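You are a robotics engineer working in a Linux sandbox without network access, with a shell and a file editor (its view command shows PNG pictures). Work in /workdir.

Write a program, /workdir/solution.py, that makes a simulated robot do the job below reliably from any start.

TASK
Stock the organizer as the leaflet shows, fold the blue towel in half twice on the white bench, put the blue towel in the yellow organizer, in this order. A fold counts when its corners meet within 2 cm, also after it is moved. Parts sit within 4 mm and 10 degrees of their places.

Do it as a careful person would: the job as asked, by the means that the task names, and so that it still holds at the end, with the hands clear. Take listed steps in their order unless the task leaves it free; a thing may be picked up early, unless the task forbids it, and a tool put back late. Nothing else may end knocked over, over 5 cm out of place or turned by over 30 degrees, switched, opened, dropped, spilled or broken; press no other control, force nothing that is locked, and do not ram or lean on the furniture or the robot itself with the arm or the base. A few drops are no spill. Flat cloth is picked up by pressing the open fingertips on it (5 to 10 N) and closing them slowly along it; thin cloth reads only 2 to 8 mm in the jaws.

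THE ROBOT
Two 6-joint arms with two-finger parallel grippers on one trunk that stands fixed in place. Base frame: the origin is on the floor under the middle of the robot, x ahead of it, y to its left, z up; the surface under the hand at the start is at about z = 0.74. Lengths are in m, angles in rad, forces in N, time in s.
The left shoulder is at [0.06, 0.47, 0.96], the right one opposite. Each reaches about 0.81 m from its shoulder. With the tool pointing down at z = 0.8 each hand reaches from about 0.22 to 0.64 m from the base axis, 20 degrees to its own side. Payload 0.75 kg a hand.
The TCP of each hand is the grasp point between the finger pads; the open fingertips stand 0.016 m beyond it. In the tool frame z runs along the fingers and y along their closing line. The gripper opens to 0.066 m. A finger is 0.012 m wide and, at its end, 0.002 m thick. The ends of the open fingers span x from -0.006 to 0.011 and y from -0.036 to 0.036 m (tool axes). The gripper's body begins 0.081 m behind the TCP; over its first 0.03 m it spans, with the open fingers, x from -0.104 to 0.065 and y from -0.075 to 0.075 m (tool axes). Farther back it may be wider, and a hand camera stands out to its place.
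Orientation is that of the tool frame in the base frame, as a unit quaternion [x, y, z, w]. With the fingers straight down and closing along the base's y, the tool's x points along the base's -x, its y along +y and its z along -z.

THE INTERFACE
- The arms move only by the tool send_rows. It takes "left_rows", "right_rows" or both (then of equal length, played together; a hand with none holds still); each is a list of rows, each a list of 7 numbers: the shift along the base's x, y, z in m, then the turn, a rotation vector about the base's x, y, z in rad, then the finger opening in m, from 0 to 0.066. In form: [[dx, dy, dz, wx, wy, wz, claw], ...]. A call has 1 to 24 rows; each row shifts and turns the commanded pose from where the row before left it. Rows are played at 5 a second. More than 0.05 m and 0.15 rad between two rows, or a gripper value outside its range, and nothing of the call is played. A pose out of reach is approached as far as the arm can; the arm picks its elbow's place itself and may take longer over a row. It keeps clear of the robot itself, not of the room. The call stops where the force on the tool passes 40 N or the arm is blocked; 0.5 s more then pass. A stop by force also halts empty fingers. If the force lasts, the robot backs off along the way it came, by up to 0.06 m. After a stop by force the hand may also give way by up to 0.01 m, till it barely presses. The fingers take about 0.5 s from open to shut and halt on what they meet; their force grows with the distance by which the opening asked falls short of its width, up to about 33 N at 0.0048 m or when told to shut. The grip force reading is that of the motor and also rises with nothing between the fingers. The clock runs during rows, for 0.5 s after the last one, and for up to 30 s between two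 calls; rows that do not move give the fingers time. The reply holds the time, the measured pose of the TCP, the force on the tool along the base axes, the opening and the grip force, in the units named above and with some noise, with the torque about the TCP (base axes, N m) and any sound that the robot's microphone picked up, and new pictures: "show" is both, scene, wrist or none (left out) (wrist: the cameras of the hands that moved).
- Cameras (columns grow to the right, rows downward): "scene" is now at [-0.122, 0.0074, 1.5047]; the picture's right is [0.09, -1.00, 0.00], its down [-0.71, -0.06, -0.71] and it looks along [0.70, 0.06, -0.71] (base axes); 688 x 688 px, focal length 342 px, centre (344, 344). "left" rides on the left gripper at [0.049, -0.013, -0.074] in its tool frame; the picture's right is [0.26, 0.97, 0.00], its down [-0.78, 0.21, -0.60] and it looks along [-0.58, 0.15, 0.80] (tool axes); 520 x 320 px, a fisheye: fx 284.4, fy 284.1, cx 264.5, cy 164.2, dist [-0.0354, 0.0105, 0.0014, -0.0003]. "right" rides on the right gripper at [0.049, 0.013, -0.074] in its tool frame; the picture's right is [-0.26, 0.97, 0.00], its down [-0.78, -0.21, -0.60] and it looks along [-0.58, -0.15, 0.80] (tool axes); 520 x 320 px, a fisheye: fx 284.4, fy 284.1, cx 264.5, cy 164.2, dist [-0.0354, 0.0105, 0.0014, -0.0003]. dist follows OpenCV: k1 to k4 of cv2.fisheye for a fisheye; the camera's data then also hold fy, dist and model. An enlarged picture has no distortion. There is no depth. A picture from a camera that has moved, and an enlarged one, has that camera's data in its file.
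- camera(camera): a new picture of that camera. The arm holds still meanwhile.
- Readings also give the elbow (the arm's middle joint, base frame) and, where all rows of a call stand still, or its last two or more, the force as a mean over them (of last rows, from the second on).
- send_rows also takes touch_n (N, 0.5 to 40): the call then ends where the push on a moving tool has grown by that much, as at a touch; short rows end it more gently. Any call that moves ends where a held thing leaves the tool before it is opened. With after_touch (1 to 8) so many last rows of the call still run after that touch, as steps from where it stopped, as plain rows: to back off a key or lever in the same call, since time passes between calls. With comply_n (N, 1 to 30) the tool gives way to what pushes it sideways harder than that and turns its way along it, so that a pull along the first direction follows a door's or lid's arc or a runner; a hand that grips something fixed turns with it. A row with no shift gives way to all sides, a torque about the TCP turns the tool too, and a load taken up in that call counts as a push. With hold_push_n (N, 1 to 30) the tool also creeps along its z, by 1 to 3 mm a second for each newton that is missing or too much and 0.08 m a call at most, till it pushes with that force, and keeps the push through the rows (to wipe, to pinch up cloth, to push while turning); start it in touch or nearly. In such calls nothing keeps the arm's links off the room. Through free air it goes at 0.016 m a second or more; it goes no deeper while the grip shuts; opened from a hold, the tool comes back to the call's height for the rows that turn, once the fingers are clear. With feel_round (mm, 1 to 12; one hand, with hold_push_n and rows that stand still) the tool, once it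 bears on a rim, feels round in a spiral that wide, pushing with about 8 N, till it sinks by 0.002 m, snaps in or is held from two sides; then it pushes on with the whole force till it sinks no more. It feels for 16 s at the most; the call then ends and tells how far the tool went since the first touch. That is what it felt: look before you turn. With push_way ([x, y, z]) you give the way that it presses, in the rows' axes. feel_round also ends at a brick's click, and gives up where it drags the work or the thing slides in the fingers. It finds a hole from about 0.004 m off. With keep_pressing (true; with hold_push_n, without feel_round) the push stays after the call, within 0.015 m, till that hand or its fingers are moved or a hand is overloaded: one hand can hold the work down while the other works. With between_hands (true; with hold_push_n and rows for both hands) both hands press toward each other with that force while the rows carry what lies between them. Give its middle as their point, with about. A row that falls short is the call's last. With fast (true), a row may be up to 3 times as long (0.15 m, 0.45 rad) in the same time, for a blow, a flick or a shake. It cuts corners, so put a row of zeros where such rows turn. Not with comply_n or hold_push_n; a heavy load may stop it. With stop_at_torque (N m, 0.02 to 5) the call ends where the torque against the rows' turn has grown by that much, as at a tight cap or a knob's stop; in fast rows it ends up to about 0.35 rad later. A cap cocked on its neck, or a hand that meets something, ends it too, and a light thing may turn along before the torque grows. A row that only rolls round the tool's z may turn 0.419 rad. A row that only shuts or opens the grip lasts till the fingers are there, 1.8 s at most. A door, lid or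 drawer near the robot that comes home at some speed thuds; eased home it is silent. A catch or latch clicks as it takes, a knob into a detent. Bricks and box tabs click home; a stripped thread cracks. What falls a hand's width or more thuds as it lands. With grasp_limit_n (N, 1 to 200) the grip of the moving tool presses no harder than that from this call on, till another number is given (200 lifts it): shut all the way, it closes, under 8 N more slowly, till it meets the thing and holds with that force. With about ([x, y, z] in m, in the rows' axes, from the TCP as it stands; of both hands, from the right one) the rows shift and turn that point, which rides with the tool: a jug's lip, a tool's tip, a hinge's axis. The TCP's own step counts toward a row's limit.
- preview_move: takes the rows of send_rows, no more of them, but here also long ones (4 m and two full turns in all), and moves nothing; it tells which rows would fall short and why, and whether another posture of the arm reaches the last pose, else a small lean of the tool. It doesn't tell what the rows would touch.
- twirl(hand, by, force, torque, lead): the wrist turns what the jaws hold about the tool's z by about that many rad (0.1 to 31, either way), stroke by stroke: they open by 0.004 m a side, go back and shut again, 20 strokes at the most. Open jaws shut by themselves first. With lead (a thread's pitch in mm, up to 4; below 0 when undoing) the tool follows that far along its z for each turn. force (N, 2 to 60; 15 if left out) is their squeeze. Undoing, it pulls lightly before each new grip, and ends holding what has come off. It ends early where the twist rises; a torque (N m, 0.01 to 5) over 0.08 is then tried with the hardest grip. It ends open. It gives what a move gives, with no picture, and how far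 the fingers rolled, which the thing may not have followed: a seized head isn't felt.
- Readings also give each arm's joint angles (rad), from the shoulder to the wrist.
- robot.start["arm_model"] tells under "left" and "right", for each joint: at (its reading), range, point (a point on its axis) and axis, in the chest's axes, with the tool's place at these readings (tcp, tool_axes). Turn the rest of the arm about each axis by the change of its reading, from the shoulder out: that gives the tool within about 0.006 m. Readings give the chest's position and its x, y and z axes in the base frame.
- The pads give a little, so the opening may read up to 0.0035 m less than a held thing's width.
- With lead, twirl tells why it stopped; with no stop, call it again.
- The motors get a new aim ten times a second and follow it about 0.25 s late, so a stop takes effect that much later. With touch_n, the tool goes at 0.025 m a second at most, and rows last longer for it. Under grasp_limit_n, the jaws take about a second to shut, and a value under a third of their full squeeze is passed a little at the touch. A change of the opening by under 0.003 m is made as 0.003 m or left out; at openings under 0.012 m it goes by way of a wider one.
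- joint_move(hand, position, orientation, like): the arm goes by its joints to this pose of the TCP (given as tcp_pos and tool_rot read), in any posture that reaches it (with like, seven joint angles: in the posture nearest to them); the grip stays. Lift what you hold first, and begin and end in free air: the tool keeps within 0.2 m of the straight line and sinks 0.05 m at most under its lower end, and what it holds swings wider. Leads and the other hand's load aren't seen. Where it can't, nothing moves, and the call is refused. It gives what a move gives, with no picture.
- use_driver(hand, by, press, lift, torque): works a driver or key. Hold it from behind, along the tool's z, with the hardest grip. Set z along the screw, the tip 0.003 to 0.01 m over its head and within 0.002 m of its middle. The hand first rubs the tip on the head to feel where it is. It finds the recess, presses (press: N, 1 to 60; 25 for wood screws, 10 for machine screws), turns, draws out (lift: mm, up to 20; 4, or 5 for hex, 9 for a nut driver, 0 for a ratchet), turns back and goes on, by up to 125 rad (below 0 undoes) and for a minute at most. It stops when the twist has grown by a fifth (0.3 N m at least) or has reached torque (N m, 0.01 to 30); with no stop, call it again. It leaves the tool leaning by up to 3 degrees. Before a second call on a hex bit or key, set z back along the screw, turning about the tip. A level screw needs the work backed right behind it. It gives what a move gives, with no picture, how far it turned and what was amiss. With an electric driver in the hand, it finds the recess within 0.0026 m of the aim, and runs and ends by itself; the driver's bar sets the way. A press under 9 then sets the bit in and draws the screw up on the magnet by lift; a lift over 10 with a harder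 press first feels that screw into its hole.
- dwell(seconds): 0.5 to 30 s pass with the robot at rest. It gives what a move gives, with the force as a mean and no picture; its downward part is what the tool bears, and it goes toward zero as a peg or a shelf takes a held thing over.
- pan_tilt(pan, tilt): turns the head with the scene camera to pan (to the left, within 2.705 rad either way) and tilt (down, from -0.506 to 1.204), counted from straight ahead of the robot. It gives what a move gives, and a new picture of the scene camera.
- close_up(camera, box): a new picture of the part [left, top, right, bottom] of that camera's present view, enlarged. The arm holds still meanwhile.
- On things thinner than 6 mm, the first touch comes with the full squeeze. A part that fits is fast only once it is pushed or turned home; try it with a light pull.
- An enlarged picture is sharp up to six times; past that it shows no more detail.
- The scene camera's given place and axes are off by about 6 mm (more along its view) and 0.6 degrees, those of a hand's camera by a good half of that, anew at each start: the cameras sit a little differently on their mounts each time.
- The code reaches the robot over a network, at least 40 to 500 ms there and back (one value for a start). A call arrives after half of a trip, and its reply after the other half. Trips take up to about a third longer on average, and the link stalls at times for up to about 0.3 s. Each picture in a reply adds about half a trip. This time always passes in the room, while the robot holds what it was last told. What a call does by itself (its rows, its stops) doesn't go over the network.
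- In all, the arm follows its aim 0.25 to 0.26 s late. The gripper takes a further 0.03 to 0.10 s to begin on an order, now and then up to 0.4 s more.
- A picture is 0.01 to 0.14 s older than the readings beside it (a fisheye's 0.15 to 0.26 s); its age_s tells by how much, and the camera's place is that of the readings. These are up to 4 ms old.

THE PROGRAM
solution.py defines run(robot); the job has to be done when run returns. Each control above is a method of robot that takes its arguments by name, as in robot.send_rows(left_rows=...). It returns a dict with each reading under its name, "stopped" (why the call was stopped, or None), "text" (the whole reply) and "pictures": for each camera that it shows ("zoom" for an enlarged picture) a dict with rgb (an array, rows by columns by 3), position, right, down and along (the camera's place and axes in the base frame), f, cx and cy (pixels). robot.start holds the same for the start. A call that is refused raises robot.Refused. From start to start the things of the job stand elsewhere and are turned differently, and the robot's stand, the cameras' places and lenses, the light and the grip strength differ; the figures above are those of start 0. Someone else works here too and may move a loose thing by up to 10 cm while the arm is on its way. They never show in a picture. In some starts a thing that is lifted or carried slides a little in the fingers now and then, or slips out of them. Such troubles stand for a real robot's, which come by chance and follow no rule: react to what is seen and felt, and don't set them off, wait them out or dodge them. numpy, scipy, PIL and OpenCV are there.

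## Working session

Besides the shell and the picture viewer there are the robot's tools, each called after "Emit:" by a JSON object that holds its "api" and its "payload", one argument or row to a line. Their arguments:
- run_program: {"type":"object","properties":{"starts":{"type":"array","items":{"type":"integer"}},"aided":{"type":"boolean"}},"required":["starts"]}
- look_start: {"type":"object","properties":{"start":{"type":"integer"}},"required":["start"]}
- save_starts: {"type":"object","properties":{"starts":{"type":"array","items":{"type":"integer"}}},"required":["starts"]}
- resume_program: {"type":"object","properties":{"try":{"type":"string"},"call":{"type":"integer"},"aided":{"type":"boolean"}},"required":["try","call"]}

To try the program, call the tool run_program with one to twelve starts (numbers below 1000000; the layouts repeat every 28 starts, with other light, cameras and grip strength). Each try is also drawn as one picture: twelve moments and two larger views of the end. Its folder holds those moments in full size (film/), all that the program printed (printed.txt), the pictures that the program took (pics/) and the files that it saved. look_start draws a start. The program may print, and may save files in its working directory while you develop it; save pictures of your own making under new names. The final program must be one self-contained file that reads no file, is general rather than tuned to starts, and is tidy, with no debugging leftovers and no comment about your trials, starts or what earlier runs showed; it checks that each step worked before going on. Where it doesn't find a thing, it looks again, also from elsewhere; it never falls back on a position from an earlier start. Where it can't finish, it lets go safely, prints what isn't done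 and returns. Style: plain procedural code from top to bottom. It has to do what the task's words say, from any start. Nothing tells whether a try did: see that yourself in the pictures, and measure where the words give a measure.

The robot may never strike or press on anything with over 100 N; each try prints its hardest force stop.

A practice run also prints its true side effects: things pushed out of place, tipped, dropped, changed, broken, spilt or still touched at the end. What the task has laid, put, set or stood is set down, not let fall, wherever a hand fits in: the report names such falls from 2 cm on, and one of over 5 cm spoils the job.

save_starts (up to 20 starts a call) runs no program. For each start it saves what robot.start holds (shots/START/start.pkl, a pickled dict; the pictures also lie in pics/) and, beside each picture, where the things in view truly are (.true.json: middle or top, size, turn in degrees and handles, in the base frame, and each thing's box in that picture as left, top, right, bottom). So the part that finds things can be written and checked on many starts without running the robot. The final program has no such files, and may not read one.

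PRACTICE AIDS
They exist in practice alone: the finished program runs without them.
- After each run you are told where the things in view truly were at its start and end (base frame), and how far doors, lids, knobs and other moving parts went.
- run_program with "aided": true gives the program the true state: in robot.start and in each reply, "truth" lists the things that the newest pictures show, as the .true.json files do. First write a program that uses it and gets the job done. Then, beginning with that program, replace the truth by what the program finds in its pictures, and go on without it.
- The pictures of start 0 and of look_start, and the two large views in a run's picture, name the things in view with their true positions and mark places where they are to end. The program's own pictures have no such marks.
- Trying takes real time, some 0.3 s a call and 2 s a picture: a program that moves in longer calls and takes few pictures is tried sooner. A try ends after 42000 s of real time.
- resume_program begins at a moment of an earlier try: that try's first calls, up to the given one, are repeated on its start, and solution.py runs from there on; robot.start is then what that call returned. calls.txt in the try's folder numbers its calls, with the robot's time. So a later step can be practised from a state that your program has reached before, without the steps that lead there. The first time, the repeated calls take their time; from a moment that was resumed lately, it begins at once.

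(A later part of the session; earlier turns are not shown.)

```bash
cd /workdir && sed -n 286,302p dev/p5_towel.py && cat dev/p2_see.py
```

```text
            lead_cloth(robot, {hand: [[*place, level, ARM[hand]['yaw']]] for hand, (place, _) in places.items()}, 0.012)
    log('   placed', *[mm(tips(hand) - at(places[hand][0], level)) for hand in places], [ARM[hand]['width'] for hand in places], true_gaps())
    send(robot, {hand: [ARM[hand]['read']] * 2 for hand in places}, {hand: [0.009] for hand in places})
    ends = {hand: place + 0.7 * (corner - place) + 0.006 * unit(corner - place) for hand, (place, corner) in places.items()}
    lead_cloth(robot, {hand: [[*end, height, ARM[hand]['yaw']] for height in (level, level - 0.008)] for hand, end in ends.items()}, 0.007)
    log('   pressed', *[mm(tips(hand) - at(ends[hand], level)) for hand in places], true_gaps())
    let_go(robot, list(places), 0.009)


# ---------------------------------------------------------------- pulling the towel open

def room_at(points):
    """How far points are inside the free part of the bench."""
    return np.min([bench_margin(points), organizer_gap(points), leaflet_gap(points)], axis=0)


def within_reach(hand, points):


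# ---------------------------------------------------------------- the things on the bench

FLOOR, BLOCK, WALL = 0.744, 0.764, 0.77      # heights of the organizer
HALF_ORGANIZER = np.array([0.165, 0.128])    # its x runs from the labels to the tray
THREAD = 0.0129                              # the length of a nipple's threaded ends
KINDS = {'brass': {'radius': 0.0106, 'bore': 0.0077, 'row': -0.130, 'hole': 0.01165},
         'black': {'radius': 0.0132, 'bore': 0.0103, 'row': -0.077, 'hole': 0.0143}}

# As the leaflet has it: brass in the front row, then black in the back row, each from 1.5 in at the left to 4 in.
NIPPLES = [dict(KINDS[kind], kind=kind, name=f'{1.5 + size / 2:g} in {kind} nipple', length=0.0254 * (1.5 + size / 2),
                place=np.array([KINDS[kind]['row'], 0.1 - 0.04 * size]), state='lost', middle=None, axis=UP,
                failed=[], not_at=[], moves=0)
           for kind in KINDS for size in range(6)]
ORGANIZER, LEAFLET, TOP, WHITE = {}, {}, {}, {}


def on_organizer(local, z, pose=None):
    """Points given in the organizer's axes, for one pose (x, y, yaw) of it or many."""
    x, y, yaw = np.moveaxis(np.asarray(ORGANIZER['pose'] if pose is None else pose), -1, 0).reshape(
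        (3,) + np.shape(pose)[:-1] + (1,) * (np.ndim(local) - 1))
    a, b = np.moveaxis(np.asarray(local), -1, 0)
    return np.stack(np.broadcast_arrays(x + a * np.cos(yaw) - b * np.sin(yaw), y + a * np.sin(yaw) + b * np.cos(yaw), z), -1)


def in_organizer(points):
    return (points[..., :2] - ORGANIZER['pose'][:2]) @ rot_z(ORGANIZER['pose'][2])[:2, :2]


def organizer_gap(points):
    outside = np.abs(in_organizer(points)) - HALF_ORGANIZER
    return norm(np.maximum(outside, 0)) + np.minimum(outside.max(-1), 0)


def ground(points):
    """The height of what a thing would rest on at these points."""
    return np.where(organizer_gap(points) > 0, BENCH, np.where(in_organizer(points)[..., 0] < -0.055, BLOCK, FLOOR))


def seat_of(nipple):
    return on_organizer(nipple['place'], FLOOR + nipple['length'] / 2)


# ---------------------------------------------------------------- reading pictures

def ramp(values, zero, one):
    return np.clip((values - zero) / (one - zero), 0, 1)


def white_of(cameras):
    colours = np.vstack([camera['rgb'][::4, ::4].reshape(-1, 3) for camera in cameras]) + 1.0
    colours = colours[np.ptp(colours, axis=1) < 0.3 * colours.max(1)]
    return np.median(colours[colours.mean(1) > 0.5 * np.percentile(colours.mean(1), 90)], 0).astype(np.float32)


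def read_view(camera, source, hidden=None):
    """Adds the picture's colours relative to the bench's, and how pale, yellow, dark and grey each pixel is."""
    colour = cv2.GaussianBlur(camera['rgb'].astype(np.float32), (0, 0), 0.8) / WHITE[source]
    light = colour.mean(2)
    warmth = (colour[..., 0] - colour[..., 2]) / (colour[..., 0] + colour[..., 2] + 0.1)
    yellow = ramp(warmth, 0.14, 0.3)
    dark = ramp(light, 0.38 - 0.03 * yellow, 0.28 - 0.06 * yellow)
    pale = ramp(light, 0.55, 0.68) * (1 - yellow) * ramp(warmth, -0.15, -0.08)
    classes = np.dstack([pale, yellow * (1 - dark), dark, np.maximum(1 - pale - dark - yellow * (1 - dark), 0)])
    seen = np.ones_like(light) if hidden is None else 1 - hidden.astype(np.float32)
    return dict(camera, colour=np.dstack([colour, seen]), classes=classes * seen[..., None])


# Cross sections of a finger: z, its least and most x, and its least and most y counted from the pad.
FINGER = np.array([(0.016, -0.004, 0.008, 0.0, 0.003), (-0.034, -0.024, 0.022, 0.006, 0.02), (-0.081, -0.026, 0.026, 0.008, 0.028)])


def finger_points(opening, side):
    return np.array([(x, side * (opening / 2 + y), z) for z in np.linspace(0.016, -0.081, 17)
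                     for x0, x1, y0, y1 in [[np.interp(-z, -FINGER[:, 0], FINGER[:, k]) for k in range(1, 5)]]
                     for x in np.linspace(x0, x1, 4) for y in (y0, y1)])


def finger_hulls(opening):
    return [points[points[:, 2] > -0.05] for points in (finger_points(opening, side) for side in (-1, 1))]


def hand_look(robot, hand):
    return read_view(hand_view(robot, hand), hand, covered(ARM[hand]['camera'], finger_hulls(ARM[hand]['width']), 2))


def blanked(view, clouds):
    seen = 1 - covered(view, clouds)[..., None]
    return dict(view, colour=view['colour'] * seen, classes=view['classes'] * seen)


def scene_look(robot, middle, half):
    return read_view(scene_zoom(robot, at(middle, BENCH + 0.02), half), 'scene')


def climb(score, start, steps, rounds=4):
    """Goes uphill on a function that scores many parameter rows at once, with ever shorter steps."""
    moves = np.array(np.meshgrid(*[[0, -1, 1]] * len(start))).reshape(len(start), -1).T
    best, steps = np.array(start, float), np.array(steps, float)
    for _ in range(rounds):
        for _ in range(8):
            scores = score(best + moves * steps)
            best = best + moves[np.argmax(scores)] * steps
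            if np.argmax(scores) == 0:
                break
        steps = steps / 2
    return best, scores.max()


def edge_strength(view, points, outward):
    """The change in colour across contours, and whether both of their sides are in sight."""
    inside, outside = (sample(view, points + way * outward, view['colour']) for way in (-1, 1))
    return (outside - inside)[..., :3], np.minimum(inside[..., 3], outside[..., 3]) > 0.99


# ---------------------------------------------------------------- finding the bench, the organizer and the leaflet

def find_bench(views):
    """Finds the near, left and right edges of the bench's top, each as a point and the way inward from it."""
    grid = level_grid((0.55, 0.1), 0.9, 0.004)[115:-170]
    pale = np.max([sample(view, grid, view['classes'])[..., 0] for view in views], axis=0) > 0.5
    _, labels, stats, _ = cv2.connectedComponentsWithStats(cv2.morphologyEx(pale.astype(np.uint8), cv2.MORPH_OPEN, np.ones((5, 5))))
    points = grid[np.isin(labels, 1 + np.flatnonzero(stats[1:, 4] > 2000)), :2]
    yaw = min(np.radians(np.arange(-10, 10.1, 0.25)),
              key=lambda yaw: np.mean(points @ heading(yaw)) - np.percentile(points @ heading(yaw), 0.3))
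    TOP['inward'] = np.array([heading(yaw), heading(yaw + np.pi / 2), heading(yaw - np.pi / 2)])
    TOP['edges'] = np.percentile(points @ TOP['inward'].T, 0.1, axis=0)


def bench_margin(points):
    return (points[..., :2] @ TOP['inward'].T - TOP['edges']).min(-1)


def organizer_pattern(local):
    holes = np.min([norm(local - nipple['place']) - nipple['hole'] for nipple in NIPPLES], axis=0)
    outside = (np.abs(local) - HALF_ORGANIZER).max(-1)
    return np.select([holes < 0, outside < 0, outside < 0.024], [-3.0, 1.0, -1.5], 0.0).astype(np.float32)


def organizer_likeness(view, points):
    classes, colour = sample(view, points, view['classes']), sample(view, points, view['colour'])
    return classes[..., 1] * (2 * ramp(colour[..., 0], 0.75, 0.95) - 1) - classes[..., 0]


def fit_holes(view, pose, turn):
    """Lays the holes' rims on their edges in a picture. Returns the organizer's pose and the rims' contrast."""
    ways = heading(np.linspace(0, 2 * np.pi, 24, endpoint=False)).T
    rims = np.vstack([nipple['place'] + nipple['hole'] * ways for nipple in NIPPLES])
    outward = on_organizer(0.0008 * np.tile(ways, (len(NIPPLES), 1)), 0, (0, 0, pose[2]))

    def poses(rows):
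        yaw = pose[2] + rows[:, 2]
        return np.column_stack([pose[:2] + rows[:, :2] + 0.1 * (heading(yaw).T - heading(pose[2])), yaw])

    def score(rows):
        change, seen = edge_strength(view, on_organizer(rims, BLOCK, poses(rows)), outward)
        return (np.clip(change[..., 0], -0.2, 0.7) * seen).sum(1) / max(seen[0].sum(), 24)

    best, contrast = max((climb(score, [x, y, 0], [0.0015, 0.0015, turn], 5) for x in (-0.002, 0.002) for y in (-0.002, 0.002)),
                         key=lambda fit: fit[1])
    return poses(best[None])[0], contrast


def fit_block(views, nipple):
    """Measures the holes' rims from close by. Returns the mouth of the nipple's hole and the organizer's pose, or None."""
    pose, contrast = fit_holes(views[0], ORGANIZER['pose'], 0)
    if contrast < 0.05 or norm(pose - ORGANIZER['pose']) > 0.015:
        return None
    ways = heading(np.linspace(0, 2 * np.pi, 32, endpoint=False)).T
    mouth, empty = on_organizer(nipple['place'], BLOCK, pose), [other for other in NIPPLES if other['state'] != 'seated']
    rims = on_organizer(np.vstack([other['place'] + other['hole'] * ways for other in empty] * len(views)), BLOCK, pose) - mouth
    outward = on_organizer(np.tile(ways, (len(empty) * len(views), 1)), 0, (0, 0, pose[2]))
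    eyes = np.repeat([view['pos'] for view in views], len(rims) // len(views), axis=0)
    usual, across = np.array([0.003, 0.003, 0.002, 0.008, 0.008, 0.01]), np.arange(-0.003, 0.00301, 0.0001)

    def placed(x):
        return mouth + x[:3] + rims @ rot(x[3:]).T

    x = np.zeros(6)
    for _ in range(3):
        strips = np.split(placed(x)[:, None] + across[:, None] * outward[:, None], len(views))
        colour = np.vstack([sample(view, strip, view['colour']) for view, strip in zip(views, strips)])
        rise = colour[:, 8:, 0] - colour[:, :-8, 0]
        clear = (colour[..., 3].min(1) > 0.99) & (rise.max(1) > 0.05)
        if clear.sum() < (40 if len(views) == 1 else 20):
            return None
        weights = np.maximum(rise - 0.6 * rise.max(1, keepdims=True), 1e-9)
        edges = placed(x) + (weights @ across[4:-4] / weights.sum(1))[:, None] * outward
        normals = unit(np.cross(np.cross(UP, outward), edges - eyes))
        fit = least_squares(lambda x: np.r_[((placed(x) - edges) * normals).sum(1)[clear] / 0.0002, x / usual], x,
                            loss='soft_l1', x_scale=usual)
        x = fit.x
    if np.median(np.abs(fit.fun)) > 1.5:
        return None
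    yaw = pose[2] + x[5]
    return mouth + x[:3], np.r_[on_organizer(-nipple['place'], 0, np.r_[mouth[:2] + x[:2], yaw])[:2], yaw]


def find_organizer(view):
    grid = level_grid((0.5, -0.08), 0.56, 0.004, BLOCK)[25:-25]
    likeness, best = organizer_likeness(view, grid), (0, None)
    patch = level_grid((0.002, 0.002), 0.236, 0.004)[..., :2]
    for yaw in np.radians(np.arange(-180, 180, 3)):
        pattern = organizer_pattern(patch @ rot_z(yaw)[:2, :2])
        _, score, _, (column, row) = cv2.minMaxLoc(cv2.matchTemplate(likeness, pattern, cv2.TM_CCORR))
        if score / np.abs(pattern).sum() > best[0]:
            best = score / np.abs(pattern).sum(), np.r_[grid[row, column, :2] - patch[0, 0], yaw]
    if best[0] < 0.3:
        return None
    pose, contrast = fit_holes(view, best[1], 0.012)
    return pose if contrast > 0.15 else best[1]


def find_leaflet(views):
    """Finds the shadow under the leaflet's lower edge."""
    best = (0,)
    for yaw in np.radians(np.arange(-24, 24.1, 0.5)):
        grid = (level_grid((0, 0), 0.45, 0.002)[110:-110] - BENCH * UP) @ rot_z(yaw).T + [0.72, -0.08, BENCH]
        light = np.max([sample(view, grid, view['colour'])[..., 2] for view in views], axis=0)
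        step = np.clip(light[2:] - light[:-2], -0.15, 0.15) * (light[2:] > 0.6) * (light[:-2] > 0.3)
        along = cv2.blur(step, (210, 1), borderType=cv2.BORDER_CONSTANT)
        _, score, _, (column, row) = cv2.minMaxLoc(along - 0.25 * np.maximum(grid[1:-1, :, 0] - 0.7, 0))
        best = max(best, (score, *grid[row, column, :2], yaw))
    if best[0] > 0.05:
        LEAFLET['pose'] = np.array(best[1:])
    return best[0] > 0.05


# ---------------------------------------------------------------- finding nipples

def nipple_outline(nipple, middle, axis, margin=0.0):
    frame = nipple_axes(middle + [0.3, 0.5, 0.7], middle, axis)[0]
    rings = [ring(way * nipple['length'] / 2, nipple['radius'] + margin, range(0, 360, 20)) for way in (-1, 0, 1)]
    return middle + np.vstack(rings) @ frame


def without(view, nipples):
    """The view with these nipples blanked out."""
    return blanked(view, [nipple_outline(nipple, nipple['middle'], nipple['axis'], 0.0012)
                          for nipple in nipples if nipple['state'] != 'lost'])


def nipple_axes(eye, middles, axes):
    """Each nipple's axis toward the end that faces the eye, the way across it to the eye, and the way to its side."""
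    toward = unit(eye - middles)
    facing = (toward * axes).sum(-1, keepdims=True)
    axes = axes * np.where(facing < 0, -1, 1)
    front = unit(toward - np.abs(facing) * axes)
    return np.stack([axes, front, np.cross(axes, front)], -2), np.abs(facing)


def ring(along, radius, degrees):
    return [(along, radius * np.cos(angle), radius * np.sin(angle)) for angle in np.radians(degrees)]


def nipple_pattern(nipple):
    """Points on and round a nipple, how each counts when pale, yellow, dark or grey, and if it is on the end face."""
    half, radius, brass = nipple['length'] / 2, nipple['radius'], nipple['kind'] == 'brass'
    body = (-1, 1, -0.6, -0.6) if brass else (-1, -1, 1, -0.2)
    thread = body if brass else (-0.4, -1, -0.4, 1)
    round_it = (0.7, -0.5, 0, 0.5) if brass else (0.7, 0, -0.5, 0.2)
    parts = [(ring(half, 0.7 * nipple['bore'], range(0, 360, 45)) + ring(half, 0, [0, 0]), (-1, -0.6, 1, -0.6), 1),
             (ring(half, (radius + nipple['bore']) / 2, range(0, 360, 45)), (0, 1, -0.5, 0) if brass else (-1, -1, 1, 0.3), 1),
             (ring(half, radius + 0.002, range(90, 271, 30)), round_it, 1),
             (ring(-half - 0.001, radius + 0.002, range(-60, 61, 20)), round_it, 0)]
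    for along in (0.003 - half, 0.011 - half, half - 0.011, half - 0.004):
        parts.append((ring(along, radius, (-45, 0, 45)), thread, 0))
    for along in np.linspace(0.017 - half, half - 0.017, 4):
        parts.append((ring(along, radius, (-50, 0, 50)), body, 0))
    for along in np.linspace(0.003 - half, half - 0.003, 6):
        parts.append((ring(along, radius + 0.002, (-90, 90)), round_it, 0))
    return [np.array([part[k] if k else point for part in parts for point in part[0]]) for k in range(3)]


def nipple_scores(views, nipple, middles, axes):
    """How well the nipple fits the pictures in each of these poses, from -1 to about 0.8."""
    local, worth, on_end = nipple_pattern(nipple)
    parts, total, weight = np.column_stack([worth[:, 0] <= 0, worth[:, 0] > 0]).astype(float), 0, 0
    for view in views:
        frames, facing = nipple_axes(view['pos'], middles, axes)
        classes = sample(view, middles[:, None] + local @ frames, view['classes'])
        shown = np.where(on_end, ramp(facing, 0.1, 0.5), ramp(facing, 1, 0.85))
        total = total + (shown * (classes * worth).sum(2)) @ parts
        weight = weight + (shown * classes.sum(2)) @ parts
    return total / np.maximum(weight, [25, 12]) @ [0.7, 0.3]


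def resting(nipple, rows):
    """The middles and axes for rows of x, y (standing) or x, y, heading (lying)."""
    lying = rows.shape[1] == 3
    middles = np.column_stack([rows[:, :2], ground(rows) + (nipple['radius'] if lying else nipple['length'] / 2)])
    return middles, np.column_stack([heading(rows[:, 2]).T, 0 * rows[:, 2]]) if lying else UP + 0 * middles


def row_of(nipple):
    return nipple['middle'][:2] if nipple['axis'][2] > 0.7 else np.r_[nipple['middle'][:2], bearing(nipple['axis'])]


def rest_at(nipple, row):
    middles, axes = resting(nipple, row[None])
    nipple.update(state='loose', middle=middles[0], axis=axes[0])


def fit_resting(views, nipple, row, step=0.002):
    return climb(lambda rows: nipple_scores(views, nipple, *resting(nipple, rows)), row, [step, step, 0.08][:len(row)], 3)


def likelihood(views, nipple, rows):
    """The score of resting places, less what speaks against them."""
    missed = sum(norm(rows[:, :2] - place) < 0.025 for place in nipple['not_at'])
    return nipple_scores(views, nipple, *resting(nipple, rows)) - 0.12 * missed


def best_place(views, nipple, lying):
    """Where on the bench or in the tray the nipple fits the pictures best: a row for resting, and its score."""
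    grid = level_grid((0.55, -0.15), 0.54, 0.004)[45:-45]
    grid[..., 2] = ground(grid)
    body = np.array((-1, 1, -0.3, -0.3) if nipple['kind'] == 'brass' else (-1, -1, 0.7, 0.7), np.float32)
    bore = np.array((-1, -0.3, 1, -0.3), np.float32)
    probes = [(nipple['radius'], body)] if lying else [(nipple['length'], bore), (0.6 * nipple['length'], body), (0.01, body)]
    votes = sum(sample(view, grid + height * UP, view['classes']) @ worth for view in views for height, worth in probes)
    votes = cv2.GaussianBlur(votes, (0, 0), 1) - cv2.blur(votes, (11, 11))
    peaks = (votes == cv2.dilate(votes, np.ones((3, 3)))) & (bench_margin(grid) > 0)
    rows = grid[peaks][np.argsort(-votes[peaks])[:40], :2]
    rows = (rows[:, None] + level_grid((0, 0), 0.004, 0.004)[..., :2].reshape(-1, 2) + 0.002).reshape(-1, 2)
    if lying:
        rows = np.array([(*row, angle) for row in rows for angle in np.arange(0, np.pi, 0.2)])
    rows = rows[np.argsort(-likelihood(views, nipple, rows))[:6]]
    rows = np.array([fit_resting(views, nipple, row)[0] for row in rows])
    scores = likelihood(views, nipple, rows)
    return rows[np.argmax(scores)], scores.max()


def find_nipples(views, postures):
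    """Looks for the lost nipples, taking the best fit first and blanking it out for the others."""
    views, fits = [without(view, NIPPLES) for view in views], {}
    while True:
        lost = [nipple for nipple in NIPPLES if nipple['state'] == 'lost']
        for nipple in lost:
            row, score = fits.get(nipple['name'], (None, 1))
            if row is None or likelihood(views, nipple, row[None])[0] < max(score - 0.05, 0.55):
                fits[nipple['name']] = max((best_place(views, nipple, posture == 'lying') for posture in postures),
                                           key=lambda fit: fit[1])
        nipple = max(lost, key=lambda nipple: fits[nipple['name']][1], default=None)
        if nipple is None or fits[nipple['name']][1] < 0.33:
            return
        rest_at(nipple, fits[nipple['name']][0])
        views = [without(view, [nipple]) for view in views]


def nipple_edges(view, nipple, middles, axes):
    """How sharply a nipple's rims, the ends of its threads and its sides show in a picture, for each of these poses."""
    half, radius, front = nipple['length'] / 2, nipple['radius'], range(-60, 61, 10)
    arcs = np.array(ring(half, radius - 0.0004, range(0, 360, 15)) + ring(half, nipple['bore'], range(0, 360, 15))
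                    + ring(half - THREAD, radius, front) + ring(THREAD - half, radius, front) + ring(-half, radius - 0.0004, front))
    sides = np.vstack([ring(along, radius, (-80, 80)) for along in np.linspace(0.002 - half, half - 0.004, 14)])
    frames = nipple_axes(view['pos'], middles, axes)[0]
    points = middles[:, None] + np.vstack([arcs, sides]) @ frames
    tangents = np.vstack([np.cross([1, 0, 0], arcs), 0 * sides + [1, 0, 0]]) @ frames
    change, seen = edge_strength(view, points, 0.0005 * unit(np.cross(tangents, points - view['pos'])))
    return (np.sqrt(np.minimum(norm(change), 0.6)) * seen).sum(1) / np.maximum(seen.sum(1), 30)


def fit_closely(view, nipple):
    """Fits a resting nipple in a hand's picture. Returns its row and a score, which is over 1 if it is really there."""
    def score(rows):
        poses = resting(nipple, rows)
        return nipple_scores([view], nipple, *poses) + 2 * nipple_edges(view, nipple, *poses)

    row = fit_resting([view], nipple, row_of(nipple))[0]
    return climb(score, row, [0.001, 0.001, 0.03][:len(row)], 4)
```

```bash
cd /workdir && cat dev/p3_stock.py; cat /tmp/t11.py; ls cache
```

```text
# ---------------------------------------------------------------- keeping the gripper clear of things

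# The gripper's rail, cameras and motor as boxes in the tool's axes: middle and half size.
BODY = [((0, 0, -0.096), (0.03, 0.075, 0.015)), ((0.056, 0, -0.082), (0.011, 0.025, 0.011)),
        ((-0.07, 0, -0.12), (0.034, 0.025, 0.025)), ((0, 0, -0.16), (0.04, 0.035, 0.05))]
MAP = level_grid((0.55, 0.05), 0.8, 0.002)[200:-200]
MARGINS = {0.002: np.inf, 0.005: 3.0, 0.009: 1.0, 0.015: 0.3}    # what it costs to come closer to a thing


def gripper_points(opening):
    parts = [finger_points(opening, side) for side in (-1, 1)]
    for middle, half in BODY:
        box = np.stack(np.meshgrid(*[np.linspace(-1, 1, int(size / 0.009) + 2) for size in half]), -1).reshape(-1, 3)
        parts.append(middle + box[(np.abs(box[:, 0]) == 1) | (box[:, 2] == 1)] * half)
    return np.vstack(parts)


def height_map(but=None):
    """How high things stand on the bench."""
    gap, local = organizer_gap(MAP), in_organizer(MAP)
    heights = np.where((-0.005 < gap) & (gap < 0) & (local[..., 0] > -0.058), WALL, ground(MAP))
    behind, aside = np.moveaxis((MAP[..., :2] - LEAFLET['pose'][:2]) @ rot_z(LEAFLET['pose'][2])[:2, :2], -1, 0)
    heights = np.maximum(heights, BENCH + np.clip(3 * behind + 0.015, 0, 0.29) * (np.abs(aside) < 0.218))
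    heights = np.maximum(heights, BENCH + 0.06 * TOP['towel'])
    for nipple in NIPPLES:
        if nipple is not but and nipple['state'] in ('loose', 'seated'):
            end = nipple['length'] / 2 * nipple['axis']
            offset = MAP[..., :2] - nipple['middle'][:2]
            along = np.clip(offset @ end[:2] / max(end[:2] @ end[:2], 1e-9), -1, 1)
            top = nipple['middle'][2] + abs(end[2]) + nipple['radius'] * norm(nipple['axis'][:2])
            heights = np.maximum(heights, top * (norm(offset - along[..., None] * end[:2]) < nipple['radius'] + 0.001))
    return heights.astype(np.float32)


def widened(heights, margin):
    return cv2.dilate(heights, cv2.getStructuringElement(cv2.MORPH_ELLIPSE, (2 * round(margin / 0.002) + 1,) * 2))


def height_at(heights, points):
    cells = np.clip(np.rint((points[..., :2] - MAP[0, 0, :2]) / 0.002).astype(int), 0, np.subtract(heights.shape, 1))
    return heights[cells[..., 0], cells[..., 1]]


def sunk(heights, points, positions, axes):
    """How deep the tool's points lie under a height map, for each pose."""
    placed = positions[..., None, :] + points @ np.swapaxes(axes, -1, -2)
    return (height_at(heights, placed) - placed[..., 2]).max(-1)


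def travel(robot, hand, goal, heights, load=(), grip=None):
    """Goes up, over what stands in the way, and down to a pose, with a load given as points in the tool's axes.
    Tells whether nothing stopped it."""
    start = tcp(hand)
    points = np.vstack([gripper_points(ARM[hand]['width']), gripper_points(grip or 0), np.reshape(load, (-1, 3))])
    positions, axes = map(np.array, zip(start, *line(hand, start, goal, 0.04)))
    need = positions[:, 2] + sunk(widened(heights, 0.022), points, positions, axes) + 0.018
    need = np.max([need, np.r_[need[1:], goal[0][2]], np.r_[start[0][2], need[:-1]]], axis=0)
    k = 0
    while k < len(need) - 1:
        ahead = k + 1 + np.argmax((need[k + 1:] - need[k]) / np.arange(1, len(need) - k))
        need[k:ahead + 1] = np.linspace(need[k], need[ahead], ahead - k + 1)
        k = ahead
    positions[:, 2] = need
    way = list(zip(positions, axes))
    path = (line(hand, start, way[0], 0.025) + way[:1]) * bool(need[0] > start[0][2] + 0.004) + way[1:]
    if need[-1] > goal[0][2] + 0.004:
        path += way[-1:] + line(hand, way[-1], goal, 0.025)
    return not follow(robot, {hand: path + path[-1:]}, grip)['stopped']


def park(robot, hand):
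    for _ in range(3):
        if norm(tcp(hand)[0] - parked(hand)[0]) > 0.05:
            travel(robot, hand, parked(hand), height_map())


def look_pose(hand, near, nipple, points, worth, opening, load=None):
    """A free pose close to this one from which the hand's camera sees enough of these points, by what each is worth."""
    shifts = np.array(np.meshgrid(np.arange(-0.04, 0.07, 0.02), np.arange(-0.045, 0.05, 0.015), np.arange(0, 0.17, 0.015)))
    shifts, turns = shifts.reshape(3, -1).T, np.array([0, -0.4, 0.4, -0.9, 0.9])[:, None]
    pivot, flat = points[np.argmax(worth)], rot_z(yaw_of(hand, near))
    positions = pivot + (near[0] - pivot + shifts * [-1, 1, 1] @ flat.T) @ np.swapaxes(rot_z(turns[:, 0]), 1, 2)
    positions, axes = positions.reshape(-1, 3), np.repeat(rot_z(turns[:, 0]) @ near[1], len(shifts), axis=0)
    carried = [] if load is None else [load]
    free = reaches(hand, positions, axes, REACH + 0.005)
    bulk = np.vstack([gripper_points(opening)] + carried)
    free[free] = sunk(widened(height_map(), 0.009), bulk, positions[free], axes[free]) < -0.015
    camera, heights = ARM[hand]['camera'], height_map(nipple)
    local = (points - positions[:, None]) @ axes
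    hidden = covered(camera, finger_hulls(opening) + carried, 8)
    hidden[:12], hidden[-12:], hidden[:, :12], hidden[:, -12:] = 1, 1, 1, 1
    seen = sample(camera, local, hidden, 1) == 0
    eyes = positions + axes @ camera['pos']
    for distance in np.arange(0.016, 0.13, 0.008):
        on_the_way = points + distance * unit(eyes[:, None] - points)
        seen &= height_at(heights, on_the_way) < on_the_way[..., 2]
    costs = 2 * np.maximum(1 - seen @ worth, 0) + (5 * norm(shifts) + 0.4 * np.abs(turns)).ravel() + 10 * ~free
    log('    look pose', mm(positions[np.argmin(costs)] - near[0]), '%.2f seen %.2f' % (costs.min(), (seen @ worth)[np.argmin(costs)]))
    return positions[np.argmin(costs)], axes[np.argmin(costs)]


def point_of(hand, point):
    """Where a point given in the tool's axes is."""
    position, axes = tcp(hand)
    return position + axes @ point


def lift(robot, hand, height, step=0.006):
    position, axes = tcp(hand)
    move(robot, hand, position + height * UP, axes, step)


def aim(robot, hand, point, target, within):
    """Brings a point of the tool over a target with the waist and the wrist, which have the least friction."""
    def place(q):
        position, axes = forward(hand, q)
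        return (position + axes @ point)[:2]

    for _ in range(4):
        q = inverse(hand, *tcp(hand))
        miss = target[:2] - place(q)
        if norm(miss) < within:
            break
        turns = np.eye(6)[[0, 4]]
        slopes = np.column_stack([place(q + 0.001 * turn) - place(q) for turn in turns]) / 0.001
        step = np.linalg.solve(slopes.T @ slopes + 0.0005 * np.eye(2), slopes.T @ miss)
        follow(robot, {hand: [forward(hand, q + np.clip(step, -0.04, 0.04) @ turns)]})


# ---------------------------------------------------------------- planning how to move a nipple

PADS = np.array([0.0015, 0, 0.008])    # the point of the tool that is put on a nipple's axis
GRIPS = [(tilt, depth) for tilt in (0, 0.15, 0.3, 0.42, 0.55, 0.68, 0.8, 0.95, -0.15, -0.3, -0.55, -0.8, -0.95)
         for depth in (0.009, 0.018, 0.032)]
UPRIGHT = rot_z(np.radians(np.arange(0, 360, 15)))
AWKWARD = np.array([10 * max(tilt - 0.35, 0) + 3 * max(-tilt, 0) for tilt, _ in GRIPS])    # for finding a hole


def opening_for(nipple):
    return 2 * nipple['radius'] + 0.013


def frames_of(nipple):
    """The turns that take an upright nipple to this one's pose and leave the fingers' closing line level."""
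    if nipple['axis'][2] > 0.7:
        return UPRIGHT
    return np.array([rot_z(bearing(nipple['axis']) + end) @ rot_y(way * np.pi / 2) for end in (0, np.pi) for way in (-1, 1)])


def grasps(hand, nipple, middle, frames, layers):
    """For each grip, the cost and the pose of the best way to hold the nipple at this place."""
    tilts, depths = np.array(GRIPS).T
    axes = frames @ (rot_y(-tilts) @ DOWN)[:, None]
    positions = middle + frames[..., 2] * (nipple['length'] / 2 - depths)[:, None, None] - axes @ PADS
    positions[..., 2] += 0.003 * (frames is not UPRIGHT)
    fine = reaches(hand, positions, axes) & reaches(hand, positions + 0.12 * UP, axes, REACH + 0.012)
    fine &= (depths < nipple['length'] / 2)[:, None]
    q = np.abs(inverse(hand, positions, axes))
    costs = np.where(fine, 0.3 * q[..., 3] + 0.1 * q[..., 5], np.inf)
    costs += (2 * tilts ** 2 + 0.3 * (tilts < 0) + np.select([depths < 0.01, depths > 0.02], [0.5, 0.2]))[:, None]
    costs += 2 * np.bincount(nipple['failed'], minlength=len(GRIPS))[:, None]
    points = gripper_points(opening_for(nipple))
    for margin, cost in MARGINS.items():
        left = np.isfinite(costs)
        costs[left] += np.where(sunk(layers[margin], points, positions[left], axes[left]) > -margin / 2, cost, 0)
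    best = np.arange(len(GRIPS)), costs.argmin(1)
    return costs[best], list(zip(positions[best], axes[best]))


def carry_plan(hand, picks, puts, middle):
    grip = np.argmin(picks[0] + puts[0])
    return {'cost': (picks[0] + puts[0])[grip], 'hand': hand, 'grip': grip, 'pick': picks[1][grip], 'put': puts[1][grip],
            'middle': middle}


def plan_move(nipple, aside=False):
    """The best way to the nipple's hole: straight there, or first to a free spot where it can be gripped anew."""
    heights = height_map(nipple)
    layers = {margin: widened(heights, margin) for margin in MARGINS}
    picks = {hand: grasps(hand, nipple, nipple['middle'], frames_of(nipple), layers) for hand in ARM}
    seats = {hand: grasps(hand, nipple, seat_of(nipple) + 0.004 * UP, UPRIGHT, layers) for hand in ARM}
    seats = {hand: (costs + AWKWARD, poses) for hand, (costs, poses) in seats.items()}
    best = min((carry_plan(hand, picks[hand], seats[hand], None) for hand in ARM), key=lambda plan: plan['cost'])
    if aside or nipple['axis'][2] < 0.7:
        best['cost'] = np.inf
    if best['cost'] > 3.5 and min(pick[0].min() for pick in picks.values()) < np.inf:
        spots = MAP[40:240:16, 120:540:16].reshape(-1, 3).copy()
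        spots[:, 2] = ground(spots)
        free = height_at(widened(heights, 0.04), spots) < np.minimum(spots[:, 2], FLOOR) + 0.001
        free &= (bench_margin(spots) > 0.035) & (norm(spots[:, :2] - nipple['middle'][:2]) > 0.08 * aside)
        for middle in spots[free] + nipple['length'] / 2 * UP:
            there = {hand: grasps(hand, nipple, middle, UPRIGHT, layers) for hand in ARM}
            plan = min((carry_plan(hand, picks[hand], there[hand], middle) for hand in ARM), key=lambda plan: plan['cost'])
            plan['cost'] += 2 + min(99, *((there[hand][0] + seats[hand][0]).min() for hand in ARM))
            plan['cost'] += 0.5 * norm(middle - nipple['middle'])
            best = min(best, plan, key=lambda plan: plan['cost'])
    return best


def next_move():
    """The nipple to move next and its plan: brass before black, and short before long unless that is hard."""
    todo = in_state('loose')
    row, options = [nipple for nipple in todo if nipple['kind'] == todo[0]['kind']], []
    for nipple in row:
        options.append((nipple, plan_move(nipple)))
        if options[-1][1]['cost'] < 12:
            break
    best = min(options, key=lambda option: option[1]['cost'])
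    if best[1]['cost'] < 50:
        return best
    for nipple in sorted(todo, key=lambda other: norm(other['middle'][:2] - row[0]['middle'][:2]))[1:]:
        if not nipple['moves'] and norm(nipple['middle'][:2] - row[0]['middle'][:2]) < 0.15:
            plan = plan_move(nipple, aside=True)
            if plan['cost'] < np.inf:
                return nipple, plan
    return row[0], None


# ---------------------------------------------------------------- keeping track of the things

def place_organizer(pose):
    ORGANIZER['pose'] = pose
    for nipple in NIPPLES:
        if nipple['state'] == 'seated':
            nipple['middle'] = seat_of(nipple)


def in_state(state):
    return [nipple for nipple in NIPPLES if nipple['state'] == state]


def look_over_bench(robot):
    """Parks the arms and finds the organizer, the leaflet and the towel with the scene camera. Returns its views."""
    for hand in ARM:
        park(robot, hand)
    for middle, half in (((0.55, 0.03), 0.31), ((0.5, 0.0), 0.45), ((0.5, -0.1), 0.26)):
        views = [scene_look(robot, middle, half), scene_look(robot, (0.66, -0.36), 0.26), scene_look(robot, (0.38, -0.42), 0.26)]
        pose = find_organizer(views[0])
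        if pose is not None and find_leaflet(views[:2]):
            break
    else:
        raise GiveUp('the organizer or the leaflet is not to be seen')
    if not in_state('seated') or organizer_gap(on_organizer(HALF_ORGANIZER * [[1, 1], [-1, -1], [1, -1], [-1, 1]], 0, pose)).max() > 0.015:
        place_organizer(pose)
    TOP['towel'] = is_blue(sample(views[0], MAP + 0.02 * UP)) & (bench_margin(MAP) > 0.03)
    return views


def bore_shows(view, nipple):
    """How much of a seated nipple's dark bore shows at the height of its top."""
    tops = level_grid(nipple['middle'], 0.0045, 0.001, FLOOR + nipple['length']).reshape(-1, 1, 3)
    bore, rim = (sample(view, tops + np.array(ring(0, radius, range(0, 360, 30)))[:, ::-1], view['classes'])[..., 2].mean(1)
                 for radius in (0.6 * nipple['bore'], nipple['radius'] - 0.001))
    return (bore - rim * (nipple['kind'] == 'brass')).max()


def check_nipples(views):
    """Counts the nipples as lost that don't show where they are thought to be."""
    for nipple in in_state('seated'):
        log('   check', nipple['name'], '%.2f' % bore_shows(views[0], nipple))
        if bore_shows(views[0], nipple) < 0.25:
            nipple['state'] = 'lost'
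    for nipple in in_state('loose'):
        others = [other for other in NIPPLES if other is not nipple]
        score = fit_resting([without(view, others) for view in views], nipple, row_of(nipple))[1]
        log('   check', nipple['name'], '%.2f' % score)
        if score < 0.15:
            nipple['state'] = 'lost'


def search_nipples(robot, hand_views):
    """Looks for the lost nipples on the bare bench, from the head and then from the hands, and at last anywhere."""
    views = look_over_bench(robot)
    check_nipples(views)
    views += hand_views
    corners = (HALF_ORGANIZER + 0.004) * [[1, 1], [-1, -1], [1, -1], [-1, 1]]
    known = [np.vstack([on_organizer(corners, z) for z in (BENCH, WALL)])]
    if TOP['towel'].any():
        known.append(np.vstack([MAP[TOP['towel']] + [0, y, z] for y, z in ((0.012, 0), (-0.012, 0), (0, 0.03))]))
    for hand, poses in ((None, []), ('right', [pair[1] for pair in SURVEY[::2]]), ('left', [pair[0] for pair in SURVEY[6:]])):
        if in_state('lost'):
            for pose in poses:
                travel(robot, hand, (np.add(pose[:3], [-0.02, 0, 0.02]), tool(*pose[3:])), height_map(), grip=OPEN)
                views.append(hand_look(robot, hand))
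            if hand:
                park(robot, hand)
            keep_views(views)
            find_nipples([blanked(view, known) for view in views], ['standing', 'lying'])
    find_nipples(views, ['standing', 'lying'])


def foot_of(nipple, held):
    """The lower end of a held nipple, whose middle and axis are given in the tool's axes."""
    return held[0] - nipple['length'] / 2 * held[1]


def fit_held(view, pose, nipple, held):
    """How the nipple sits in the fingers now: it may have slid along or across itself, or swung between the pads."""
    def sitting(rows):
        middles = held[0] - PADS + rows[:, :3] @ [np.cross([0, 1, 0], held[1]), [0, 1, 0], held[1]]
        return PADS + np.einsum('nij,nj->ni', rot_y(rows[:, 3]), middles), rot_y(rows[:, 3]) @ held[1]

    def score(rows):
        middles, axes = sitting(rows)
        middles, axes = pose[0] + middles @ pose[1].T, axes @ pose[1].T
        return (0.5 * nipple_scores([view], nipple, middles, axes) + 2 * nipple_edges(view, nipple, middles, axes)
                - 0.02 * np.log1p(np.abs(rows / steps)).sum(1))

    steps = np.array([0.001, 0.0005, 0.001, 0.01])
    rows = np.array(np.meshgrid(np.arange(-6, 7, 2), 0, np.arange(-12, 13, 2), np.arange(-60, 61, 4))).reshape(4, -1).T * steps
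    starts = [np.zeros(4), *rows[np.argsort(-score(rows))[:4]]]
    row = max((climb(score, start, steps, 3) for start in starts), key=lambda fit: fit[1])[0]
    return tuple(part[0] for part in sitting(row[None]))


def upright_at(nipple, held, axes, foot):
    """The tool's pose, near these axes, that has the held nipple upright with its foot there."""
    axis = axes @ held[1]
    axes = rot(unit(np.cross(axis, UP)) * np.arccos(min(axis[2], 1))) @ axes
    return foot - axes @ foot_of(nipple, held), axes


def look_at_held(robot, hand, nipple, held):
    """Returns the hand's view without the nipples, and how the held one sits in the fingers."""
    view, (position, axes) = hand_look(robot, hand), tcp(hand)
    held = fit_held(view, (position, axes), nipple, held)
    nipple.update(middle=position + axes @ held[0], axis=axes @ held[1])
    keep('over', hand, view, nipple, held)
    return without(view, NIPPLES), held


# ---------------------------------------------------------------- stocking the organizer

# Where to aim from a hole's middle, away from the shoulder and to the side, as long as the nipple lands on the rim.
NUDGES = 0.001 * np.array([(-0.4, 0), (-0.7, 0), (-0.5, 1.2), (-0.5, -1.2), (-2.2, 0), (1.2, 0), (-0.5, 0), (-1, 2.2), (-1, -2.2)])


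def holding(hand, nipple):
    return abs(ARM[hand]['width'] + 0.001 - 2 * nipple['radius']) < 0.003


def take(robot, nipple, plan, hand_views):
    """Looks at the nipple from close by and grips it. Returns its middle and axis in the tool's axes, or None."""
    hand, (position, axes), opening = plan['hand'], plan['pick'], opening_for(nipple)
    outline = nipple_outline(nipple, nipple['middle'], nipple['axis'], 0.003)
    hover = look_pose(hand, (position - 0.045 * axes[:, 2], axes), nipple, outline, np.full(len(outline), 1 / len(outline)), OPEN)
    travel(robot, hand, hover, height_map(), grip=OPEN)
    hand_views.append(hand_look(robot, hand))
    row, score = fit_closely(without(hand_views[-1], [other for other in NIPPLES if other is not nipple]), nipple)
    log('  look %.2f' % score, mm(row - row_of(nipple), 1)); keep('look', hand, hand_views[-1], nipple)
    if score < 1.05:
        nipple['not_at'].append(nipple['middle'][:2])
        nipple['state'] = 'lost'
        return None
    turn = rot_z((row - row_of(nipple))[2:].sum())
    offset, axes = turn @ (position - nipple['middle']), turn @ axes
    rest_at(nipple, row)
    position = nipple['middle'] + offset
    hand_views.clear()
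    hold_still(robot, hand, [opening])
    if travel(robot, hand, (position + 0.022 * UP, axes), height_map(nipple)):
        aim(robot, hand, PADS, position + axes @ PADS, 0.0012)
        move(robot, hand, position, axes, 0.012)
        aim(robot, hand, PADS, position + axes @ PADS, 0.0012)
        hold_still(robot, hand, [0, 0])
    log('    shut w', ARM[hand]['width'], mm(tcp(hand)[0] - position, 1))
    if not holding(hand, nipple):
        let_go_of(robot, hand, nipple, 'lost')
        return None
    plan['pick'] = position, axes = tcp(hand)
    nipple['state'] = 'held'
    middle, axis = (nipple['middle'] - position) @ axes * [1, 0, 1], unit(nipple['axis'] @ axes * [1, 0, 1])
    return middle, axis * np.sign(axis @ plan['put'][1][2])


def let_go_of(robot, hand, nipple, state):
    hold_still(robot, hand, [opening_for(nipple)])
    lift(robot, hand, 0.04, 0.02)
    nipple['state'] = state


def stand(robot, hand, nipple, held, axes, spot):
    """Stands the held nipple on the bench or in the tray."""
    foot = at(spot, ground(spot))
    travel(robot, hand, upright_at(nipple, held, axes, foot + 0.02 * UP), height_map(), nipple_outline(nipple, *held))
    if not holding(hand, nipple):
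        return let_go_of(robot, hand, nipple, 'lost')
    held = look_at_held(robot, hand, nipple, held)[1]
    move(robot, hand, *upright_at(nipple, held, axes, foot + 0.007 * UP), 0.008)
    lift(robot, hand, foot[2] - 0.002 - point_of(hand, foot_of(nipple, held))[2], 0.004)
    rest_at(nipple, point_of(hand, foot_of(nipple, held))[:2])
    log('    stood', mm(point_of(hand, foot_of(nipple, held)) - foot, 1))
    let_go_of(robot, hand, nipple, 'loose')


def sinks_in(robot, hand, foot, rim):
    """Lowers the foot of a held nipple under the rim's height, but no further than makes a light push if it is held up."""
    sent = point_of(hand, foot)[2]
    for level in rim - np.array([0.0035, 0.0065, 0.0095]):
        lift(robot, hand, min(level - sent, -0.001), 0.004)
        sent, height = level, point_of(hand, foot)[2]
        log('      sink', mm(height - rim, 1), ARM[hand]['force'])
        if height < rim - 0.005 or height > level + 0.0045:
            break
    return height < rim - 0.005


def measure_hole(robot, hand, nipple, held, axes):
    """Brings the held nipple over its hole, by way of a pose from which that shows. Returns what fit_block does."""
    ways = heading(np.linspace(0, 2 * np.pi, 16, endpoint=False)).T
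    empty = [other for other in NIPPLES if other['state'] != 'seated']
    rims = on_organizer(np.vstack([other['place'] + 1.2 * other['hole'] * ways for other in empty]), BLOCK + 0.001)
    worth = np.repeat([0.065 if other is nipple else 0.03 for other in empty], len(ways))
    over = upright_at(nipple, held, axes, on_organizer(nipple['place'], BLOCK + 0.018))
    aside = look_pose(hand, over, nipple, rims, worth, ARM[hand]['width'], nipple_outline(nipple, *held))
    views = []
    for pose in [aside, over][int(norm(aside[0] - over[0]) < 0.001):]:
        if holding(hand, nipple) and norm(tcp(hand)[0] - pose[0]) > 0.01:
            travel(robot, hand, pose, height_map(), nipple_outline(nipple, *held))
        if not holding(hand, nipple):
            return None, held
        view, held = look_at_held(robot, hand, nipple, held)
        views.append(view)
    return fit_block(views, nipple), held


def seat(robot, hand, nipple, held, axes):
    """Lowers the held nipple into its hole. Returns how it sits in the fingers if it is still held."""
    mouth = None
    for attempt, nudge in enumerate(NUDGES):
        h0, m0 = held, on_organizer(nipple['place'], BLOCK) if mouth is None else mouth
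        if attempt % 3 == 0:
            measured, held = measure_hole(robot, hand, nipple, held, axes)
        else:
            view, held = look_at_held(robot, hand, nipple, held)
            measured = fit_block([view], nipple)
        if not holding(hand, nipple):
            return let_go_of(robot, hand, nipple, 'lost')
        log('    over', None if measured is None else mm(measured[0] - m0, 1), 'dfoot', mm(foot_of(nipple, held) - foot_of(nipple, h0), 1))
        if measured is not None:
            mouth = measured[0]
            place_organizer(measured[1])
        elif attempt % 3 == 0:
            break
        outward, foot = rot_z(bearing(mouth - SHOULDER[hand]))[:, :2], foot_of(nipple, held)
        move(robot, hand, *upright_at(nipple, held, axes, mouth + (0.005 if attempt % 3 else 0.008) * UP), 0.006)
        aim(robot, hand, foot, mouth + outward @ nudge, 0.0005)
        log('      aimed', mm((point_of(hand, foot) - mouth) @ np.column_stack([outward, UP]), 1))
        went = sinks_in(robot, hand, foot, mouth[2])
        log('      ', went, mm((point_of(hand, foot) - mouth) @ np.column_stack([outward, UP]), 1))
        if went:
            lift(robot, hand, mouth[2] - BLOCK + FLOOR + 0.003 - point_of(hand, foot)[2], 0.005)
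            held = look_at_held(robot, hand, nipple, held)[1]
            log('      end', mm(point_of(hand, foot_of(nipple, held)) - mouth, 1), ARM[hand]['force'])
            if point_of(hand, foot_of(nipple, held))[2] < mouth[2] - 0.008:
                nipple.update(middle=seat_of(nipple), axis=UP)
                return let_go_of(robot, hand, nipple, 'seated')
        lift(robot, hand, mouth[2] + 0.018 - point_of(hand, foot_of(nipple, held))[2], 0.008)
    return held


def stock_organizer(robot, hand_views):
    views = look_over_bench(robot)
    find_nipples(views + hand_views, ['standing'])
    log('FOUND', ORGANIZER, LEAFLET); log_truth(); experiment(robot)
    while len(in_state('seated')) < len(NIPPLES):
        if in_state('lost'):
            log('SEARCH'); search_nipples(robot, hand_views); log_truth()
        if in_state('lost'):
            raise GiveUp(f"the {in_state('lost')[0]['name']} is not to be found")
        nipple, plan = next_move()
        nipple['moves'] += 1
        if nipple['moves'] > 8:
            raise GiveUp(f"the {nipple['name']} could not be put into its hole")
        if plan is None:
            log('NOPLAN', nipple['name'])
            nipple['not_at'].append(nipple['middle'][:2])
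            nipple['state'] = 'lost'
            continue
        hand, origin = plan['hand'], nipple['middle']
        log('MOVE', nipple['name'], hand, 'cost %.1f' % plan['cost'], GRIPS[plan['grip']], 'hole' if plan['middle'] is None else plan['middle'])
        park(robot, 'left' if hand == 'right' else 'right')
        hand_views.clear()
        held = take(robot, nipple, plan, hand_views)
        if held is not None and plan['middle'] is not None:
            stand(robot, hand, nipple, held, plan['put'][1], plan['middle'])
        elif held is not None:
            held = seat(robot, hand, nipple, held, plan['put'][1])
            if held is not None:
                log('BACK')
                nipple['failed'].append(plan['grip'])
                stand(robot, hand, nipple, held, plan['pick'][1], origin)
                look_over_bench(robot)
        if not in_state('loose') and not in_state('lost'):
            check_nipples(look_over_bench(robot))

def run(robot):
    global corner_in, tc
    begin(robot); look_over_bench(robot); place_organizer(ORGANIZER['pose'] - [0, 0.31, 0]); stand_aside(robot)
    corner_in = lambda cam, p, i: p
    tc = lambda: np.array([[0.33, -0.05, 0.741], [0.33, 0.28, 0.741], [0.62, 0.28, 0.741], [0.62, -0.05, 0.741]])
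    P = {'point': tc()[3, :2] - [0.0, 0], 'inward': unit(np.array([-1., 1]))}; Q = {'point': tc()[2, :2], 'inward': unit(np.array([-1., -1]))}
    print(nip_yaw('right', P, 0), nip_yaw('left', Q, 0))
    P = {'point': tc()[0, :2], 'inward': unit(np.array([1., 1]))}; Q = {'point': tc()[1, :2], 'inward': unit(np.array([1., -1]))}
    tc0 = tc; fold_one(robot, P, Q)
    out = np.vstack([np.linspace(a, b, 100) for a, b in zip([(.33, -.05), (.48, -.05), (.48, .28), (.33, .28)], [(.48, -.05), (.48, .28), (.33, .28), (.33, -.05)])])
    R0[0] = tc(); fold_two(robot, out, 0, 1); out[:, 1] = -0.05 + (out[:, 1] + 0.05) / 2; transfer(robot, out)
    slide_organizer(robot, np.array([0, 0.31]))
c2.pkl
cal0.pkl
cal1.pkl
cal2.pkl
cal3.pkl
cal4.pkl
cal6.pkl
cal7.pkl
cal8.pkl
cal9.pkl
f1mid.pkl
f1one.pkl
f1three.pkl
f1two.pkl
layouts.pkl
mid.log
old
one.log
three.log
truth0.pkl
truth1.pkl
truth2.pkl
truth3.pkl
truth4.pkl
truth6.pkl
truth7.pkl
truth8.pkl
truth9.pkl
two.log
wide0.pkl
wide1.pkl
wide7.pkl
```

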